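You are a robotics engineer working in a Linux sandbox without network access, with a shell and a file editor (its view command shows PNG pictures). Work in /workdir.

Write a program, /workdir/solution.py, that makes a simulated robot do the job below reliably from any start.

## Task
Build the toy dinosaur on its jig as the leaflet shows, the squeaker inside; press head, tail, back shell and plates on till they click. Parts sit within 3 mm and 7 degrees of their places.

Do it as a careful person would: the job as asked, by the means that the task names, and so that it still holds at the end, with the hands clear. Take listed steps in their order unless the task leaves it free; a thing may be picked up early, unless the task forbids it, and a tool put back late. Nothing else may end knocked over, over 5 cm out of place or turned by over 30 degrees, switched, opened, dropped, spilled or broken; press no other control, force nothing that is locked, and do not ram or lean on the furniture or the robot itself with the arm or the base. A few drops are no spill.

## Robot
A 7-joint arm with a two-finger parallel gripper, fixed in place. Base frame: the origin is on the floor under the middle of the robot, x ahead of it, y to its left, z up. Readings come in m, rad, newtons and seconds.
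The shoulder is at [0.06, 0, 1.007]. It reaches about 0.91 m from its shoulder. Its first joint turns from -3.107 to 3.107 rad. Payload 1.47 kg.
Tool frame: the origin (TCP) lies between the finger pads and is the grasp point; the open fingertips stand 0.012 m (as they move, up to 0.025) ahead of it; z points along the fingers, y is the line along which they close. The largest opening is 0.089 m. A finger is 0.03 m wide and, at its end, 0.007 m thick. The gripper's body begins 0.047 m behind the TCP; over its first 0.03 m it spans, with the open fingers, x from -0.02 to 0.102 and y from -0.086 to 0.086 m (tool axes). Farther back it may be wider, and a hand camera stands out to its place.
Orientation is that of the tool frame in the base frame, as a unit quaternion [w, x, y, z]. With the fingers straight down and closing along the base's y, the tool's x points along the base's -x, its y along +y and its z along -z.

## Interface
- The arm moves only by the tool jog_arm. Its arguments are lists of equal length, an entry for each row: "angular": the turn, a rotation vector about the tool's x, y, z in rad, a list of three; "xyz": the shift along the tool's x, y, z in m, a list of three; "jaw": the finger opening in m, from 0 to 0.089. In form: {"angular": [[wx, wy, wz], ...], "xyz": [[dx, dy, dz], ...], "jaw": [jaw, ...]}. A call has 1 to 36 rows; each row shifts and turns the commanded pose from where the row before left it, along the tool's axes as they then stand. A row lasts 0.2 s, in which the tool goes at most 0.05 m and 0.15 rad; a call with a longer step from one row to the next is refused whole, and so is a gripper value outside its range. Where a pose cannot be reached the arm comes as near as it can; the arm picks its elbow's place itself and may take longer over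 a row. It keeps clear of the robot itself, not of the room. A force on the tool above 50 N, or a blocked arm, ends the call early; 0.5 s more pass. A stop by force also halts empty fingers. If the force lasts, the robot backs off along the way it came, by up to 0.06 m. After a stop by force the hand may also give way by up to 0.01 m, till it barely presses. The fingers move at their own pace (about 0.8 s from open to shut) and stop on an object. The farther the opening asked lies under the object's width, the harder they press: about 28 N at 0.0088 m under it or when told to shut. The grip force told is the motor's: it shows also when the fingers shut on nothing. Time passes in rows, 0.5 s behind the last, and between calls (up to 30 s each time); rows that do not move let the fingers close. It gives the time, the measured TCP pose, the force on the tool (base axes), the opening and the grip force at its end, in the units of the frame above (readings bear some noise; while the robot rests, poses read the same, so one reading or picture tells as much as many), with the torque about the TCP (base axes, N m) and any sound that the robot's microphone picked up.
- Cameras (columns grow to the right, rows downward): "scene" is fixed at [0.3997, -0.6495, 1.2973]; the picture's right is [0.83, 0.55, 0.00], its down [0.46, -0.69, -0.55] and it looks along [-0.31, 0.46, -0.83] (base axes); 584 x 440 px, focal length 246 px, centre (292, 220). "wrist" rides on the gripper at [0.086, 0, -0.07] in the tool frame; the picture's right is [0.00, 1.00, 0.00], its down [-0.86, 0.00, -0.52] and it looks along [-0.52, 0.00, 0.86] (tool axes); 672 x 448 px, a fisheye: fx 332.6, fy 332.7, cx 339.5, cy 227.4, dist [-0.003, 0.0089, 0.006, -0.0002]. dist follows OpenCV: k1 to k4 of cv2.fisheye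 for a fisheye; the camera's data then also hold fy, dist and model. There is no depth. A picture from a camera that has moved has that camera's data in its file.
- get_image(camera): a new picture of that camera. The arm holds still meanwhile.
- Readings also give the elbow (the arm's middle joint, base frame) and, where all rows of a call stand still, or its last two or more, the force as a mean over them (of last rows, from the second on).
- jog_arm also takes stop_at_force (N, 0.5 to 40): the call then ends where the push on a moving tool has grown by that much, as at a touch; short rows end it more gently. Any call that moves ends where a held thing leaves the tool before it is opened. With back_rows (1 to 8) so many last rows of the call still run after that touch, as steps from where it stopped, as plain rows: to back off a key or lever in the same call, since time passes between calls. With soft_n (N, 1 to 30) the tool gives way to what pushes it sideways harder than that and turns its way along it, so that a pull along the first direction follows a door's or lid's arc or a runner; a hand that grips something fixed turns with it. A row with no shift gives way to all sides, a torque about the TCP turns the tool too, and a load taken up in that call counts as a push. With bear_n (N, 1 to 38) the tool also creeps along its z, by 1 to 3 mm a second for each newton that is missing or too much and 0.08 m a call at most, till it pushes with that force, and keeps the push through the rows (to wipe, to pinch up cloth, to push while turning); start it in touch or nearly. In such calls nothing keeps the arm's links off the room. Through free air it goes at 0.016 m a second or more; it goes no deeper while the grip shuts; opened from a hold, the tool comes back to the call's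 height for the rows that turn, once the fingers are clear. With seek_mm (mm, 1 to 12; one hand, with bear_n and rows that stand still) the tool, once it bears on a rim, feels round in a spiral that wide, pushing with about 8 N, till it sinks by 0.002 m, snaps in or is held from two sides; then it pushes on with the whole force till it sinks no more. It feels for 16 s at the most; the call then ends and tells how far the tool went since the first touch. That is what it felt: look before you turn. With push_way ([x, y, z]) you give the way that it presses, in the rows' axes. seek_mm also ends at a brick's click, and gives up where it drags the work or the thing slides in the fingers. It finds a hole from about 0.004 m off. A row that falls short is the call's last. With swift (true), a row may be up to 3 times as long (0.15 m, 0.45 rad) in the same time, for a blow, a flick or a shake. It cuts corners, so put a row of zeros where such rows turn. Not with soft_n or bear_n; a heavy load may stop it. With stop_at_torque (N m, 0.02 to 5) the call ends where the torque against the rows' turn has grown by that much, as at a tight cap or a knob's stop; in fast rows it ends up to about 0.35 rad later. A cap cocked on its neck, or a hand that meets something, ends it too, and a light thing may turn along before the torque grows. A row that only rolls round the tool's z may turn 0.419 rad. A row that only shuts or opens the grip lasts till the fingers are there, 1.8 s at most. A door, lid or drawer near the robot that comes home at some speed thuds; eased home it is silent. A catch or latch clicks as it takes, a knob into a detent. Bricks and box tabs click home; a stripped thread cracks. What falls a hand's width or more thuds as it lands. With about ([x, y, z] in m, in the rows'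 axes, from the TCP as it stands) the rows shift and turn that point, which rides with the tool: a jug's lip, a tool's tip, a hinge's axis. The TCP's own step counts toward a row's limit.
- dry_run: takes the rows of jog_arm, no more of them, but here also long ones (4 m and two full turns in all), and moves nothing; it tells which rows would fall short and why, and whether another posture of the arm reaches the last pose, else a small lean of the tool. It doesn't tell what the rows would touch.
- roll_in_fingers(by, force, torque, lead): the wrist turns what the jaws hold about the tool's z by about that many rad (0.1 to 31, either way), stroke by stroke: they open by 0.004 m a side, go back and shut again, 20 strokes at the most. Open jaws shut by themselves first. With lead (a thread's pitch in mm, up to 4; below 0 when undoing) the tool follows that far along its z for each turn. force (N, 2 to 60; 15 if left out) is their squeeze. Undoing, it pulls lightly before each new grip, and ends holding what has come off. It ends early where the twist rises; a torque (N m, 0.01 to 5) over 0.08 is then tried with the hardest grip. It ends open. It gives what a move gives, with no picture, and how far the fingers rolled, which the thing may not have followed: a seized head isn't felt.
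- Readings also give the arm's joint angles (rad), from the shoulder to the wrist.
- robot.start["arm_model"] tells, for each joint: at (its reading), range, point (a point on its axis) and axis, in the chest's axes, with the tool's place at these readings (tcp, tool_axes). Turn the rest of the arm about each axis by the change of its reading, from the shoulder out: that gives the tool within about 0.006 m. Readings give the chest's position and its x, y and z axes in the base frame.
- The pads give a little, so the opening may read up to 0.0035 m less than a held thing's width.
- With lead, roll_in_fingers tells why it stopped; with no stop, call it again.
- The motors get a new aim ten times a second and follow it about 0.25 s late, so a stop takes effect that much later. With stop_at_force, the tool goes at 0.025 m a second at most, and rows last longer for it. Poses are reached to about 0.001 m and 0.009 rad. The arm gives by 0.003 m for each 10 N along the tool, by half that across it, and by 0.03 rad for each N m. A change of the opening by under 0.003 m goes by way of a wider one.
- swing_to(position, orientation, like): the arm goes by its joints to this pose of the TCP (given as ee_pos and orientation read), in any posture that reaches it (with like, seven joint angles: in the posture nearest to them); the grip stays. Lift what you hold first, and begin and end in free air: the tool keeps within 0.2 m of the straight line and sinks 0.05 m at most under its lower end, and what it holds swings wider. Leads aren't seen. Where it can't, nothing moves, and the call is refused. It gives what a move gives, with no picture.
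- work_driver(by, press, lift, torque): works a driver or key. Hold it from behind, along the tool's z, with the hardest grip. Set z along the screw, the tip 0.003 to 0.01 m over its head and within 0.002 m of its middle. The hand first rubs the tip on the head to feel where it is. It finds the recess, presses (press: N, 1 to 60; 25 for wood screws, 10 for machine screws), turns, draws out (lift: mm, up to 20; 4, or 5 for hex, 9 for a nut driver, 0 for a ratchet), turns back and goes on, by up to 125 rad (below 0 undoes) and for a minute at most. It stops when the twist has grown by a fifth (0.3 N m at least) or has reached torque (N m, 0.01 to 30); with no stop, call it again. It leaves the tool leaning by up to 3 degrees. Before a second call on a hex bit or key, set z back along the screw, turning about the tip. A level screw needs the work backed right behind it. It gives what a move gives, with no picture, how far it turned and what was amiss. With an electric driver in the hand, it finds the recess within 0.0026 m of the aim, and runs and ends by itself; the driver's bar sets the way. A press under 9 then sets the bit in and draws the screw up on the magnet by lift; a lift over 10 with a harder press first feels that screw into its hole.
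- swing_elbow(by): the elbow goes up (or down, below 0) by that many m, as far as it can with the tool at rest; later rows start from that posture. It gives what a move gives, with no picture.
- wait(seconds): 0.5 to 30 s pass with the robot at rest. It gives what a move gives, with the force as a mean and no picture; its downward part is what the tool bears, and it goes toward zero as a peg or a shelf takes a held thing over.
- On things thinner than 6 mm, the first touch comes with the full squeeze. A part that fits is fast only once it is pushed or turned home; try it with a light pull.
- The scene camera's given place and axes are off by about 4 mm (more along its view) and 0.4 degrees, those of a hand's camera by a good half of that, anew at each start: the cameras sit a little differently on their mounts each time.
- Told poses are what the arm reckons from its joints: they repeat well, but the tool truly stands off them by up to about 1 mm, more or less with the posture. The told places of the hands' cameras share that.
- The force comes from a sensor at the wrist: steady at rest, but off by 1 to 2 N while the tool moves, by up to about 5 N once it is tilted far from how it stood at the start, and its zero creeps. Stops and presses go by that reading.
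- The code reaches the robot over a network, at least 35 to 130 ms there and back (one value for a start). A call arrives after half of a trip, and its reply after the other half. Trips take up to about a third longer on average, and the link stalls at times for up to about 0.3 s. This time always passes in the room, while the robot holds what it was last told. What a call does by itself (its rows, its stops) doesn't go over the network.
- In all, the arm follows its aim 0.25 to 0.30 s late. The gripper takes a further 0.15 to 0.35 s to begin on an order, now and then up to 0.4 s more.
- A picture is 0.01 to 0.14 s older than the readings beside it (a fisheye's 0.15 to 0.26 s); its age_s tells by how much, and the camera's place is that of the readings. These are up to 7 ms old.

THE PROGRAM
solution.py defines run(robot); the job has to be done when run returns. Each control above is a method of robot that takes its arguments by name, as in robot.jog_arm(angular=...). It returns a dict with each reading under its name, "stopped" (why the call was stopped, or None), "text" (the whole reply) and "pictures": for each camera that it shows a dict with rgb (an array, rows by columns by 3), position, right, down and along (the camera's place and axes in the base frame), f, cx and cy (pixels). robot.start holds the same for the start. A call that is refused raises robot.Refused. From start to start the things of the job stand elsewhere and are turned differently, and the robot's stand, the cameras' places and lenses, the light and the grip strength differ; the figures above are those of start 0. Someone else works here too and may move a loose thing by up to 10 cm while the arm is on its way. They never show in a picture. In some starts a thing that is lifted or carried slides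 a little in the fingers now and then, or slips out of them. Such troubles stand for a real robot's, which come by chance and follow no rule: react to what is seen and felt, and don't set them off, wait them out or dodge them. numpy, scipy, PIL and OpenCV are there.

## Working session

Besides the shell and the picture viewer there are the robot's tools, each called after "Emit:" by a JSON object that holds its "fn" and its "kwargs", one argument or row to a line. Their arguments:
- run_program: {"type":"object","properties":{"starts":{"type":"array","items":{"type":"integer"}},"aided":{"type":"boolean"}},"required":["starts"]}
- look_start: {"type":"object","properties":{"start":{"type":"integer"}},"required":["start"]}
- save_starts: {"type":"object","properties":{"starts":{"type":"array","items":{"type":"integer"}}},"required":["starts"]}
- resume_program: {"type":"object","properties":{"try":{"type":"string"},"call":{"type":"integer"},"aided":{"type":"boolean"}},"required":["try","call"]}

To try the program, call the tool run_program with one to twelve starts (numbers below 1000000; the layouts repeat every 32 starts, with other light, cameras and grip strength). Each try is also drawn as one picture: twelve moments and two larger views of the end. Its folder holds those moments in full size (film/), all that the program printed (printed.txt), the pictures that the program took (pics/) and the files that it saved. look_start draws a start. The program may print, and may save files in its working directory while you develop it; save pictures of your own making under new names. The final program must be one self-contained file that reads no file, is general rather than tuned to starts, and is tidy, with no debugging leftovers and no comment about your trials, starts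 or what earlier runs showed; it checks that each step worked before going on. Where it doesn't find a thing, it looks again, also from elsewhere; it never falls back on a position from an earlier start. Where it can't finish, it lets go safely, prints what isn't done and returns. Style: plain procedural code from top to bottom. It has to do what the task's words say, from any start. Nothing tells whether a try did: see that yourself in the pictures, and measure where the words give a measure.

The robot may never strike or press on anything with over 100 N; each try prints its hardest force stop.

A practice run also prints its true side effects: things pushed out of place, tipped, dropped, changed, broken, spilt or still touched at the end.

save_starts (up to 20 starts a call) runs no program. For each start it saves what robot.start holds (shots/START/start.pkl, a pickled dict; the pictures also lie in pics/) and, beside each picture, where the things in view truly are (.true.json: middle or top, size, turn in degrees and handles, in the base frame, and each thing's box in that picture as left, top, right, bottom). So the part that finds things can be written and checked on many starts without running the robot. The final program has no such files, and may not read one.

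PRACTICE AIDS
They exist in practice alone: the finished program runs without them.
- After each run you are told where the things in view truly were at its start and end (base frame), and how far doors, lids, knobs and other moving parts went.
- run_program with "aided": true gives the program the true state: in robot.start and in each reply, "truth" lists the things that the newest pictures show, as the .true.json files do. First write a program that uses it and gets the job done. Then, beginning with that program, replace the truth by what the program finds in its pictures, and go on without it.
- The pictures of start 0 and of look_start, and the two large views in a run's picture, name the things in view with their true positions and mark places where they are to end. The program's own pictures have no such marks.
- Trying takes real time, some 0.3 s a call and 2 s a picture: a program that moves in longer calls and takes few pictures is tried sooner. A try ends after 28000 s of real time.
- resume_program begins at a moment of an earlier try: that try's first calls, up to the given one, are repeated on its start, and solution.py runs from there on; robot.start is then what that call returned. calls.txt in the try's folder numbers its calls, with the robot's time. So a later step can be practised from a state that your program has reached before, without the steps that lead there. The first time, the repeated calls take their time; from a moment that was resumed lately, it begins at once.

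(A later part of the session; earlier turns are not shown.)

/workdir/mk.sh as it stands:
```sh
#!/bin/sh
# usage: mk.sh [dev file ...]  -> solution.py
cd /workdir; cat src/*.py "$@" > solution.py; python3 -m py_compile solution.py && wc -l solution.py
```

Emit:
{"fn": "run_program", "kwargs": {
  "starts": [483,484,485,486,487,488,489,490,491,492,493,494]
}}

```text
start 483: the program ran to its end; ended at 861 s after 619 calls; force stops 0; side effects: none; picture: runs/045_start483/film.png
truly, at the start (base frame, m): figure jig middle [0.363, 0.291, 0.75], turned 133.0 degrees; cream belly shell middle [0.055, 0.568, 0.763], turned -108.0 degrees; dinosaur leg middle [0.528, 0.099, 0.76], turned -33.0 degrees; dinosaur leg middle [0.56, 0.353, 0.754], turned -42.0 degrees; dinosaur leg middle [0.387, 0.39, 0.754], turned 125.0 degrees; dinosaur leg middle [0.469, 0.341, 0.754], turned -69.0 degrees; black squeaker middle [0.746, 0.005, 0.752], turned -165.0 degrees; dinosaur head middle [0.455, 0.509, 0.755], turned 98.0 degrees; dinosaur tail middle [0.365, 0.565, 0.755], turned -94.0 degrees; teal back shell middle [0.272, 0.663, 0.761], turned 115.0 degrees; small red back plate middle [0.496, 0.309, 0.754], turned -148.0 degrees; medium red back plate middle [0.639, 0.374, 0.758], turned -109.0 degrees; large red back plate middle [0.617, 0.186, 0.769], turned -45.0 degrees; medium red back plate middle [0.776, 0.095, 0.758], turned 177.0 degrees; small red back plate middle [0.582, -0.043, 0.747], turned -110.0 degrees; white parts board middle [0.576, 0.145, 0.749], turned -45.0 degrees
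truly, at the end (base frame, m): figure jig middle [0.363, 0.291, 0.75], turned 133.0 degrees; cream belly shell middle [0.363, 0.29, 0.791], turned 133.0 degrees; dinosaur head middle [0.412, 0.237, 0.809], turned 132.0 degrees; dinosaur tail middle [0.312, 0.345, 0.809], turned 133.0 degrees; teal back shell middle [0.363, 0.29, 0.824], turned 133.0 degrees; small red back plate middle [0.333, 0.322, 0.847], turned -48.0 degrees; medium red back plate middle [0.348, 0.307, 0.853], turned 132.0 degrees; large red back plate middle [0.363, 0.29, 0.856], turned 132.0 degrees; medium red back plate middle [0.379, 0.273, 0.853], turned -49.0 degrees; small red back plate middle [0.393, 0.258, 0.847], turned -48.0 degrees; white parts board middle [0.577, 0.145, 0.749], turned -45.0 degrees
The leg has slipped out of the fingers.
The dinosaur is built.

start 484: the program ran to its end; ended at 896 s after 607 calls; force stops 0; side effects: none; picture: runs/045_start484/film.png
truly, at the start (base frame, m): figure jig middle [0.389, -0.254, 0.75], turned -178.0 degrees; cream belly shell middle [0.339, 0.047, 0.763], turned -100.0 degrees; dinosaur leg middle [0.573, -0.17, 0.754], turned 138.0 degrees; dinosaur leg middle [0.381, -0.347, 0.754], turned -139.0 degrees; dinosaur leg middle [0.359, -0.617, 0.754], turned 142.0 degrees; dinosaur leg middle [0.556, -0.499, 0.757], turned -52.0 degrees; black squeaker middle [0.425, -0.46, 0.758], turned -89.0 degrees; dinosaur head middle [0.476, -0.023, 0.759], turned 60.0 degrees; dinosaur tail middle [0.583, -0.034, 0.755], turned -89.0 degrees; teal back shell middle [0.484, 0.109, 0.765], turned -107.0 degrees; small red back plate middle [0.579, -0.226, 0.754], turned -67.0 degrees; medium red back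 plate middle [0.636, -0.414, 0.758], turned -163.0 degrees; large red back plate middle [0.518, -0.505, 0.769], turned -90.0 degrees; medium red back plate middle [0.456, -0.5, 0.764], turned 32.0 degrees; small red back plate middle [0.638, -0.626, 0.754], turned 153.0 degrees; tray of dinosaur shells middle [0.428, 0.057, 0.747], turned -104.0 degrees
truly, at the end (base frame, m): figure jig middle [0.389, -0.254, 0.75], turned -178.0 degrees; cream belly shell middle [0.389, -0.254, 0.791], turned -178.0 degrees; dinosaur leg middle [0.423, -0.237, 0.768], turned -121.0 degrees; dinosaur leg middle [0.355, -0.236, 0.768], turned -103.0 degrees; dinosaur head middle [0.462, -0.251, 0.809], turned -177.0 degrees; dinosaur tail middle [0.314, -0.256, 0.809], turned -178.0 degrees; teal back shell middle [0.39, -0.254, 0.824], turned -178.0 degrees; small red back plate middle [0.346, -0.255, 0.847], turned 1.0 degrees; medium red back plate middle [0.413, -0.253, 0.853], turned -178.0 degrees; large red back plate middle [0.39, -0.254, 0.856], turned -178.0 degrees; medium red back plate middle [0.367, -0.254, 0.853], turned -178.0 degrees; small red back plate middle [0.434, -0.252, 0.847], turned 2.0 degrees; white parts board middle [0.46, -0.505, 0.749], turned -90.0 degrees
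The dinosaur is built.

start 485: the program ran to its end; ended at 886 s after 636 calls; force stops 0; side effects: none; picture: runs/045_start485/film.png
truly, at the start (base frame, m): figure jig middle [0.428, 0.293, 0.75], turned -45.0 degrees; cream belly shell middle [0.174, 0.387, 0.763], turned -106.0 degrees; dinosaur leg middle [0.707, 0.218, 0.754], turned 106.0 degrees; dinosaur leg middle [0.652, 0.271, 0.754], turned 137.0 degrees; dinosaur leg middle [0.491, 0.369, 0.754], turned 95.0 degrees; dinosaur leg middle [0.552, 0.331, 0.754], turned 31.0 degrees; black squeaker middle [0.67, 0.192, 0.755], turned 36.0 degrees; dinosaur head middle [0.35, 0.161, 0.755], turned 156.0 degrees; dinosaur tail middle [0.269, 0.235, 0.755], turned 99.0 degrees; teal back shell middle [0.177, 0.568, 0.765], turned -43.0 degrees; small red back plate middle [0.524, 0.213, 0.754], turned -119.0 degrees; medium red back plate middle [0.58, 0.267, 0.758], turned 107.0 degrees; large red back plate middle [0.653, 0.15, 0.769], turned -45.0 degrees; medium red back plate middle [0.713, -0.021, 0.758], turned 138.0 degrees; small red back plate middle [0.88, 0.093, 0.754], turned -80.0 degrees; white parts board middle [0.612, 0.109, 0.749], turned -45.0 degrees
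truly, at the end (base frame, m): figure jig middle [0.428, 0.293, 0.75], turned -45.0 degrees; dinosaur head middle [0.377, 0.345, 0.809], turned -45.0 degrees; dinosaur tail middle [0.481, 0.241, 0.809], turned -45.0 degrees; teal back shell middle [0.428, 0.294, 0.824], turned 135.0 degrees; small red back plate middle [0.459, 0.263, 0.847], turned 136.0 degrees; medium red back plate middle [0.444, 0.278, 0.853], turned -44.0 degrees; large red back plate middle [0.428, 0.294, 0.856], turned -47.0 degrees; medium red back plate middle [0.412, 0.31, 0.853], turned 135.0 degrees; small red back plate middle [0.397, 0.325, 0.847], turned -45.0 degrees; white parts board middle [0.614, 0.111, 0.749], turned -45.0 degrees
The dinosaur is built.

start 486: the program ran to its end; ended at 776 s after 578 calls; force stops 0; side effects: none; picture: runs/045_start486/film.png
truly, at the start (base frame, m): figure jig middle [0.502, -0.045, 0.75], turned -172.0 degrees; cream belly shell middle [0.351, 0.291, 0.762], turned -110.0 degrees; dinosaur leg middle [0.334, -0.46, 0.754], turned 145.0 degrees; dinosaur leg middle [0.587, -0.4, 0.754], turned -59.0 degrees; dinosaur leg middle [0.487, -0.177, 0.754], turned 18.0 degrees; dinosaur leg middle [0.572, -0.346, 0.754], turned -27.0 degrees; black squeaker middle [0.478, -0.306, 0.758], turned -170.0 degrees; dinosaur head middle [0.32, -0.171, 0.755], turned 134.0 degrees; dinosaur tail middle [0.313, 0.135, 0.755], turned -70.0 degrees; teal back shell middle [0.614, 0.231, 0.761], turned 96.0 degrees; small red back plate middle [0.423, -0.203, 0.754], turned 104.0 degrees; medium red back plate middle [0.323, -0.28, 0.758], turned -128.0 degrees; large red back plate middle [0.518, -0.355, 0.769], turned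 -90.0 degrees; medium red back plate middle [0.395, -0.516, 0.758], turned -133.0 degrees; small red back plate middle [0.512, -0.537, 0.754], turned 25.0 degrees; tray of dinosaur shells middle [0.46, 0.195, 0.747], turned -90.0 degrees
truly, at the end (base frame, m): figure jig middle [0.502, -0.045, 0.75], turned -172.0 degrees; cream belly shell middle [0.502, -0.045, 0.791], turned -171.0 degrees; dinosaur leg middle [0.466, -0.031, 0.768], turned -156.0 degrees; dinosaur leg middle [0.533, -0.024, 0.768], turned -66.0 degrees; dinosaur head middle [0.574, -0.033, 0.809], turned -171.0 degrees; dinosaur tail middle [0.428, -0.056, 0.809], turned -171.0 degrees; teal back shell middle [0.502, -0.045, 0.824], turned 9.0 degrees; small red back plate middle [0.459, -0.051, 0.847], turned -171.0 degrees; medium red back plate middle [0.525, -0.041, 0.853], turned 8.0 degrees; large red back plate middle [0.502, -0.045, 0.856], turned 9.0 degrees; medium red back plate middle [0.48, -0.048, 0.853], turned 9.0 degrees; small red back plate middle [0.546, -0.038, 0.847], turned -172.0 degrees; tray of dinosaur shells middle [0.46, 0.195, 0.747], turned -90.0 degrees; dinosaur leaflet middle [0.808, -0.126, 0.873], turned -80.0 degrees
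The dinosaur is built.

start 487: the program ran to its end; ended at 779 s after 593 calls; force stops 0; side effects: none; picture: runs/045_start487/film.png
truly, at the start (base frame, m): figure jig middle [0.46, -0.195, 0.75], turned -90.0 degrees; cream belly shell middle [0.347, -0.027, 0.762], turned -173.0 degrees; dinosaur leg middle [0.577, -0.316, 0.754], turned -105.0 degrees; dinosaur leg middle [0.606, -0.548, 0.754], turned 104.0 degrees; dinosaur leg middle [0.346, -0.288, 0.754], turned 96.0 degrees; dinosaur leg middle [0.45, -0.588, 0.754], turned 59.0 degrees; black squeaker middle [0.343, -0.134, 0.752], turned -158.0 degrees; dinosaur head middle [0.311, 0.075, 0.755], turned -82.0 degrees; dinosaur tail middle [0.653, 0.287, 0.755], turned 122.0 degrees; teal back shell middle [0.497, 0.021, 0.766], turned -177.0 degrees; small red back plate middle [0.562, -0.398, 0.754], turned -90.0 degrees; medium red back plate middle [0.528, -0.324, 0.758], turned 151.0 degrees; large red back plate middle [0.518, -0.455, 0.769], turned -90.0 degrees; medium red back plate middle [0.673, -0.587, 0.758], turned -174.0 degrees; small red back plate middle [0.374, -0.633, 0.754], turned 137.0 degrees; white parts board middle [0.46, -0.455, 0.749], turned -90.0 degrees
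truly, at the end (base frame, m): figure jig middle [0.46, -0.195, 0.75], turned -90.0 degrees; cream belly shell middle [0.46, -0.195, 0.791], turned -90.0 degrees; dinosaur leg middle [0.441, -0.229, 0.768], turned 122.0 degrees; dinosaur leg middle [0.479, -0.229, 0.768], turned 104.0 degrees; dinosaur head middle [0.46, -0.122, 0.809], turned -90.0 degrees; dinosaur tail middle [0.46, -0.27, 0.809], turned -90.0 degrees; teal back shell middle [0.46, -0.194, 0.824], turned 90.0 degrees; small red back plate middle [0.46, -0.238, 0.847], turned -90.0 degrees; medium red back plate middle [0.46, -0.171, 0.853], turned 90.0 degrees; large red back plate middle [0.46, -0.194, 0.856], turned -90.0 degrees; medium red back plate middle [0.46, -0.217, 0.853], turned -89.0 degrees; small red back plate middle [0.46, -0.15, 0.847], turned 90.0 degrees; dinosaur leaflet middle [0.736, -0.177, 0.873], turned -97.0 degrees; white parts board middle [0.46, -0.455, 0.749], turned -90.0 degrees
The dinosaur is built.

start 488: the program ran to its end; ended at 973 s after 622 calls; force stops 0; side effects: none; picture: runs/045_start488/film.png
truly, at the start (base frame, m): figure jig middle [0.527, 0.307, 0.75], turned -87.0 degrees; cream belly shell middle [0.375, 0.219, 0.759], turned 142.0 degrees; dinosaur leg middle [0.635, -0.015, 0.751], turned -46.0 degrees; dinosaur leg middle [0.879, 0.005, 0.754], turned -51.0 degrees; dinosaur leg middle [0.551, 0.067, 0.751], turned 135.0 degrees; dinosaur leg middle [0.506, 0.101, 0.754], turned 4.0 degrees; black squeaker middle [0.649, -0.061, 0.752], turned -49.0 degrees; dinosaur head middle [0.274, 0.319, 0.755], turned 176.0 degrees; dinosaur tail middle [0.49, 0.551, 0.755], turned 150.0 degrees; teal back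 shell middle [0.211, 0.575, 0.765], turned 84.0 degrees; small red back plate middle [0.724, 0.267, 0.754], turned 33.0 degrees; medium red back plate middle [0.67, 0.367, 0.758], turned -77.0 degrees; large red back plate middle [0.723, 0.15, 0.769], turned -45.0 degrees; small red back plate middle [0.852, 0.168, 0.754], turned -67.0 degrees
truly, at the end (base frame, m): figure jig middle [0.527, 0.307, 0.75], turned -87.0 degrees; cream belly shell middle [0.527, 0.308, 0.791], turned -87.0 degrees; dinosaur leg middle [0.509, 0.341, 0.768], turned 39.0 degrees; dinosaur leg middle [0.51, 0.273, 0.768], turned -167.0 degrees; dinosaur head middle [0.522, 0.38, 0.809], turned -86.0 degrees; dinosaur tail middle [0.532, 0.233, 0.809], turned -86.0 degrees; teal back shell middle [0.527, 0.308, 0.824], turned 93.0 degrees; small red back plate middle [0.524, 0.352, 0.847], turned -87.0 degrees; medium red back plate middle [0.525, 0.331, 0.853], turned -88.0 degrees; large red back plate middle [0.527, 0.308, 0.856], turned -87.0 degrees; medium red back plate middle [0.528, 0.285, 0.853], turned 94.0 degrees; small red back plate middle [0.529, 0.264, 0.847], turned -88.0 degrees
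The dinosaur is built.

start 489: the program ran to its end; ended at 842 s after 583 calls; force stops 0; side effects: none; picture: runs/045_start489/film.png
truly, at the start (base frame, m): figure jig middle [0.481, 0.307, 0.75], turned 89.0 degrees; cream belly shell middle [0.092, 0.48, 0.759], turned 136.0 degrees; dinosaur leg middle [0.819, 0.005, 0.754], turned -32.0 degrees; dinosaur leg middle [0.732, 0.094, 0.76], turned -116.0 degrees; dinosaur leg middle [0.808, 0.239, 0.754], turned 77.0 degrees; dinosaur leg middle [0.68, -0.041, 0.754], turned 141.0 degrees; black squeaker middle [0.841, 0.141, 0.752], turned -66.0 degrees; dinosaur head middle [0.165, 0.543, 0.759], turned -43.0 degrees; dinosaur tail middle [0.457, 0.546, 0.755], turned 86.0 degrees; teal back shell middle [0.243, 0.609, 0.765], turned -48.0 degrees; small red back plate middle [0.67, 0.337, 0.754], turned -138.0 degrees; medium red back plate middle [0.61, 0.232, 0.764], turned -18.0 degrees; large red back plate middle [0.688, 0.186, 0.769], turned -45.0 degrees; medium red back plate middle [0.657, 0.115, 0.764], turned -121.0 degrees; small red back plate middle [0.699, 0.06, 0.76], turned 71.0 degrees; white parts board middle [0.647, 0.145, 0.749], turned -45.0 degrees
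truly, at the end (base frame, m): figure jig middle [0.481, 0.307, 0.75], turned 89.0 degrees; cream belly shell middle [0.481, 0.307, 0.791], turned 89.0 degrees; dinosaur leg middle [0.463, 0.341, 0.768], turned 13.0 degrees; dinosaur head middle [0.48, 0.234, 0.809], turned 89.0 degrees; dinosaur tail middle [0.483, 0.381, 0.809], turned 88.0 degrees; teal back shell middle [0.481, 0.306, 0.824], turned -91.0 degrees; small red back plate middle [0.48, 0.262, 0.847], turned -91.0 degrees; medium red back plate middle [0.481, 0.283, 0.853], turned 89.0 degrees; large red back plate middle [0.481, 0.306, 0.856], turned 89.0 degrees; medium red back plate middle [0.482, 0.329, 0.853], turned -91.0 degrees; small red back plate middle [0.482, 0.35, 0.847], turned 91.0 degrees; white parts board middle [0.647, 0.145, 0.749], turned -45.0 degrees
The dinosaur is built.

start 490: the program ran to its end; ended at 839 s after 606 calls; force stops 0; side effects: none; picture: runs/045_start490/film.png
truly, at the start (base frame, m): figure jig middle [0.39, 0.246, 0.75], turned -144.0 degrees; cream belly shell middle [0.3, 0.486, 0.763], turned 11.0 degrees; dinosaur leg middle [0.766, 0.353, 0.754], turned 63.0 degrees; dinosaur leg middle [0.417, 0.11, 0.754], turned -176.0 degrees; dinosaur leg middle [0.54, 0.039, 0.757], turned 141.0 degrees; dinosaur leg middle [0.678, 0.205, 0.754], turned 176.0 degrees; black squeaker middle [0.69, 0.046, 0.752], turned -89.0 degrees; dinosaur head middle [0.114, 0.41, 0.755], turned -137.0 degrees; dinosaur tail middle [0.168, 0.353, 0.755], turned -83.0 degrees; teal back shell middle [0.166, 0.601, 0.766], turned 4.0 degrees; small red back plate middle [0.739, 0.207, 0.754], turned -59.0 degrees; medium red back plate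 middle [0.592, 0.267, 0.758], turned 45.0 degrees; large red back plate middle [0.606, 0.192, 0.769], turned -44.0 degrees; medium red back plate middle [0.87, 0.205, 0.758], turned 78.0 degrees; small red back plate middle [0.658, 0.166, 0.76], turned -133.0 degrees; dinosaur leaflet middle [0.582, 0.578, 0.873], turned -49.0 degrees
truly, at the end (base frame, m): figure jig middle [0.39, 0.246, 0.75], turned -144.0 degrees; cream belly shell middle [0.39, 0.245, 0.791], turned -144.0 degrees; dinosaur head middle [0.448, 0.288, 0.809], turned -144.0 degrees; dinosaur tail middle [0.329, 0.201, 0.809], turned -144.0 degrees; teal back shell middle [0.39, 0.245, 0.824], turned 36.0 degrees; small red back plate middle [0.355, 0.219, 0.847], turned 36.0 degrees; medium red back plate middle [0.409, 0.259, 0.853], turned 36.0 degrees; large red back plate middle [0.39, 0.245, 0.856], turned 37.0 degrees; medium red back plate middle [0.371, 0.232, 0.853], turned -143.0 degrees; small red back plate middle [0.426, 0.271, 0.847], turned -144.0 degrees; white parts board middle [0.566, 0.149, 0.749], turned -44.0 degrees
The dinosaur is built.

start 491: the program ran to its end; ended at 821 s after 602 calls; force stops 0; side effects: none; picture: runs/045_start491/film.png
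truly, at the start (base frame, m): figure jig middle [0.409, 0.225, 0.75], turned 47.0 degrees; cream belly shell middle [0.133, 0.64, 0.762], turned 158.0 degrees; dinosaur leg middle [0.462, 0.111, 0.754], turned -92.0 degrees; dinosaur leg middle [0.549, 0.265, 0.754], turned 63.0 degrees; dinosaur leg middle [0.522, 0.49, 0.754], turned 123.0 degrees; dinosaur leg middle [0.529, 0.421, 0.754], turned 140.0 degrees; black squeaker middle [0.765, 0.006, 0.752], turned 55.0 degrees; dinosaur head middle [0.329, 0.511, 0.759], turned 58.0 degrees; dinosaur tail middle [0.168, 0.413, 0.755], turned -6.0 degrees; teal back shell middle [0.353, 0.652, 0.761], turned -68.0 degrees; small red back plate middle [0.711, 0.296, 0.754], turned 175.0 degrees; medium red back plate middle [0.656, 0.318, 0.758], turned -106.0 degrees; large red back plate middle [0.688, 0.186, 0.769], turned -45.0 degrees; medium red back plate middle [0.637, 0.141, 0.764], turned 129.0 degrees; small red back plate middle [0.7, 0.126, 0.76], turned 76.0 degrees; white parts board middle [0.647, 0.145, 0.749], turned -45.0 degrees
truly, at the end (base frame, m): figure jig middle [0.409, 0.225, 0.75], turned 47.0 degrees; cream belly shell middle [0.409, 0.224, 0.791], turned 47.0 degrees; dinosaur leg middle [0.446, 0.236, 0.768], turned -73.0 degrees; dinosaur leg middle [0.397, 0.189, 0.768], turned 9.0 degrees; dinosaur head middle [0.359, 0.171, 0.809], turned 47.0 degrees; dinosaur tail middle [0.46, 0.279, 0.809], turned 47.0 degrees; teal back shell middle [0.409, 0.224, 0.824], turned -133.0 degrees; small red back plate middle [0.439, 0.256, 0.847], turned 47.0 degrees; medium red back plate middle [0.424, 0.241, 0.853], turned -133.0 degrees; large red back plate middle [0.409, 0.224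, 0.856], turned 48.0 degrees; medium red back plate middle [0.393, 0.207, 0.853], turned -133.0 degrees; small red back plate middle [0.379, 0.192, 0.847], turned 49.0 degrees; white parts board middle [0.647, 0.145, 0.749], turned -45.0 degrees
The dinosaur is built.

start 492: the program ran to its end; ended at 765 s after 571 calls; force stops 0; side effects: none; picture: runs/045_start492/film.png
truly, at the start (base frame, m): figure jig middle [0.46, -0.145, 0.75], turned -90.0 degrees; cream belly shell middle [0.313, 0.175, 0.759], turned 78.0 degrees; dinosaur leg middle [0.544, -0.316, 0.76], turned -120.0 degrees; dinosaur leg middle [0.337, -0.137, 0.754], turned -136.0 degrees; dinosaur leg middle [0.603, -0.276, 0.754], turned -61.0 degrees; dinosaur leg middle [0.416, -0.412, 0.76], turned -79.0 degrees; black squeaker middle [0.636, -0.399, 0.752], turned 87.0 degrees; dinosaur head middle [0.321, -0.078, 0.755], turned 9.0 degrees; dinosaur tail middle [0.636, 0.15, 0.755], turned -102.0 degrees; teal back shell middle [0.486, 0.256, 0.765], turned -157.0 degrees; small red back plate middle [0.621, -0.211, 0.754], turned -127.0 degrees; medium red back plate middle [0.554, -0.259, 0.758], turned -92.0 degrees; large red back plate middle [0.518, -0.405, 0.769], turned -90.0 degrees; medium red back plate middle [0.474, -0.46, 0.764], turned 38.0 degrees; small red back plate middle [0.501, -0.588, 0.754], turned 142.0 degrees; white parts board middle [0.46, -0.405, 0.749], turned -90.0 degrees
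truly, at the end (base frame, m): figure jig middle [0.46, -0.145, 0.75], turned -90.0 degrees; cream belly shell middle [0.46, -0.145, 0.791], turned -90.0 degrees; dinosaur head middle [0.46, -0.072, 0.809], turned -90.0 degrees; dinosaur tail middle [0.46, -0.22, 0.809], turned -91.0 degrees; teal back shell middle [0.46, -0.144, 0.824], turned 90.0 degrees; small red back plate middle [0.46, -0.188, 0.847], turned -90.0 degrees; medium red back plate middle [0.46, -0.167, 0.853], turned -90.0 degrees; large red back plate middle [0.46, -0.144, 0.856], turned -90.0 degrees; medium red back plate middle [0.46, -0.121, 0.853], turned -89.0 degrees; small red back plate middle [0.46, -0.1, 0.847], turned 90.0 degrees; white parts board middle [0.46, -0.405, 0.749], turned -90.0 degrees; dinosaur leaflet middle [0.809, -0.189, 0.873], turned -79.0 degrees
The dinosaur is built.

start 493: the program ran to its end; ended at 842 s after 602 calls; force stops 0; side effects: none; picture: runs/045_start493/film.png
truly, at the start (base frame, m): figure jig middle [0.485, 0.182, 0.75], turned 41.0 degrees; cream belly shell middle [0.393, 0.291, 0.762], turned 80.0 degrees; dinosaur leg middle [0.577, 0.079, 0.757], turned -26.0 degrees; dinosaur leg middle [0.767, 0.01, 0.76], turned 109.0 degrees; dinosaur leg middle [0.635, 0.312, 0.754], turned 33.0 degrees; dinosaur leg middle [0.645, 0.23, 0.754], turned 45.0 degrees; black squeaker middle [0.828, 0.118, 0.752], turned -176.0 degrees; dinosaur head middle [0.37, 0.431, 0.759], turned 72.0 degrees; dinosaur tail middle [0.215, 0.371, 0.755], turned -128.0 degrees; teal back shell middle [0.559, 0.451, 0.761], turned 139.0 degrees; small red back plate middle [0.777, 0.27, 0.754], turned 108.0 degrees; medium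 red back plate middle [0.573, 0.297, 0.758], turned -76.0 degrees; large red back plate middle [0.759, 0.115, 0.769], turned -45.0 degrees; medium red back plate middle [0.566, 0.038, 0.758], turned 2.0 degrees; small red back plate middle [0.826, -0.027, 0.754], turned 40.0 degrees
truly, at the end (base frame, m): figure jig middle [0.485, 0.182, 0.75], turned 41.0 degrees; cream belly shell middle [0.486, 0.183, 0.791], turned 41.0 degrees; dinosaur leg middle [0.45, 0.172, 0.768], turned -29.0 degrees; dinosaur leg middle [0.498, 0.219, 0.768], turned 48.0 degrees; dinosaur head middle [0.431, 0.135, 0.809], turned 42.0 degrees; dinosaur tail middle [0.542, 0.233, 0.809], turned 41.0 degrees; teal back shell middle [0.486, 0.183, 0.824], turned -139.0 degrees; small red back plate middle [0.452, 0.154, 0.847], turned -138.0 degrees; medium red back plate middle [0.468, 0.168, 0.853], turned 42.0 degrees; large red back plate middle [0.486, 0.183, 0.856], turned 41.0 degrees; medium red back plate middle [0.503, 0.198, 0.853], turned 41.0 degrees; small red back plate middle [0.519, 0.212, 0.847], turned -139.0 degrees
The dinosaur is built.

start 494: the program ran to its end; ended at 827 s after 578 calls; force stops 0; side effects: none; picture: runs/045_start494/film.png
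truly, at the start (base frame, m): figure jig middle [0.46, -0.095, 0.75], turned -90.0 degrees; cream belly shell middle [0.388, 0.124, 0.763], turned 12.0 degrees; dinosaur leg middle [0.364, -0.15, 0.754], turned -127.0 degrees; dinosaur leg middle [0.533, -0.237, 0.754], turned -155.0 degrees; dinosaur leg middle [0.581, -0.028, 0.754], turned 65.0 degrees; dinosaur leg middle [0.602, -0.242, 0.754], turned -45.0 degrees; black squeaker middle [0.479, -0.233, 0.752], turned -85.0 degrees; dinosaur head middle [0.301, 0.248, 0.755], turned 70.0 degrees; dinosaur tail middle [0.642, 0.258, 0.755], turned 131.0 degrees; teal back shell middle [0.457, 0.288, 0.766], turned -111.0 degrees; small red back plate middle [0.485, -0.326, 0.76], turned -109.0 degrees; medium red back plate middle [0.585, -0.437, 0.758], turned -24.0 degrees; large red back plate middle [0.518, -0.355, 0.769], turned -90.0 degrees; medium red back plate middle [0.581, -0.538, 0.758], turned -80.0 degrees; small red back plate middle [0.469, -0.395, 0.76], turned -143.0 degrees; tray of dinosaur shells middle [0.46, 0.195, 0.747], turned -90.0 degrees
truly, at the end (base frame, m): figure jig middle [0.46, -0.095, 0.75], turned -90.0 degrees; cream belly shell middle [0.46, -0.095, 0.791], turned -90.0 degrees; dinosaur leg middle [0.441, -0.129, 0.768], turned -28.0 degrees; dinosaur head middle [0.46, -0.022, 0.809], turned -90.0 degrees; dinosaur tail middle [0.46, -0.17, 0.809], turned -90.0 degrees; teal back shell middle [0.46, -0.094, 0.824], turned 90.0 degrees; small red back plate middle [0.46, -0.05, 0.847], turned 90.0 degrees; medium red back plate middle [0.46, -0.071, 0.853], turned -91.0 degrees; large red back plate middle [0.46, -0.094, 0.856], turned -90.0 degrees; medium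 red back plate middle [0.46, -0.117, 0.853], turned 90.0 degrees; small red back plate middle [0.46, -0.138, 0.847], turned -89.0 degrees; dinosaur leaflet middle [0.803, -0.139, 0.873], turned -84.0 degrees; white parts board middle [0.46, -0.355, 0.749], turned -90.0 degrees
The dinosaur is built.
```

```bash
cd /workdir; rm -rf src_v9; cp -r src src_v9; grep -E "FAILED|BLOCKED|pop|LOST|away|NOROUTE|NO VIEW|NONE|plan_drag|STOPPED|near" runs/045*/trace.txt | cut -c6-200 | head -70; grep END runs/045*/trace.txt | cut -c10-; grep -h "set_in" runs/04[345]*/trace.txt | awk '{n=gsub(/3N:/,"x"); c[n]++} END{for(k in c) print k,c[k]}'
```

```text
045_start483/trace.txt:170s c85 v21 STOPPED stopped in row 2: the held thing left the tool; the commanded pose is now the measured one
045_start483/trace.txt:170s c85 v21 hover BLOCKED h12 short 7.0 F[0.4, 0.5, 0.1]
045_start483/trace.txt:171s c87 v22 set_in FAILED short 15.6 F[0.3, 0.1, -0.1]
045_start483/trace.txt:172s c88 v22 give_up LOST leg
045_start489/trace.txt:833s c576 v115 sits small plate near [-2.2 -0.8  1.2] 0.1 cs0.92
045_start491/trace.txt:812s c595 v120 sits small plate near [-1.  -0.2  0.3] 3.2 cs0.96
start483/trace.txt:861s c619 v125 END cpu 126.08898781 MB 354 [('leg', 2)]
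start484/trace.txt:896s c607 v117 END cpu 127.358399456 MB 348 [('head', 0.25)]
start485/trace.txt:886s c636 v123 END cpu 102.84998054 MB 353 [('small plate', 0.25)]
start486/trace.txt:776s c578 v114 END cpu 106.241401425 MB 351 []
start487/trace.txt:779s c592 v115 END cpu 96.096862456 MB 349 []
start488/trace.txt:974s c619 v122 END cpu 168.05055483 MB 354 []
start489/trace.txt:842s c583 v117 END cpu 160.679789986 MB 351 []
start490/trace.txt:838s c606 v118 END cpu 128.238597454 MB 350 [('medium plate', 0.25)]
start491/trace.txt:821s c602 v122 END cpu 96.939152144 MB 352 [('tail', 1)]
start492/trace.txt:765s c571 v113 END cpu 110.316943328 MB 352 []
start493/trace.txt:842s c602 v117 END cpu 150.781632742 MB 352 [('tail', 0.25)]
start494/trace.txt:827s c578 v115 END cpu 106.801397597 MB 351 []
0 73
1 438
2 5
3 4
```

```bash
cd /workdir && cat > dev/cfg.py <<'EOF'


SEED=300; DROP_LAYOUTS=range(32); DROP_MOST=2; LIMIT=2300; LATE=0
DROP_P={'plate':0.3,'leg':0.1,'squeaker':0.3,'head':0.3,'tail':0.3,'belly':0.25,'back':0.3}
EOF
./mk.sh && cp solution.py solution_clean_v9.py && ./mk.sh dev/trace.py dev/cfg.py dev/drop.py
```

```text
2280 solution.py
2386 solution.py
```

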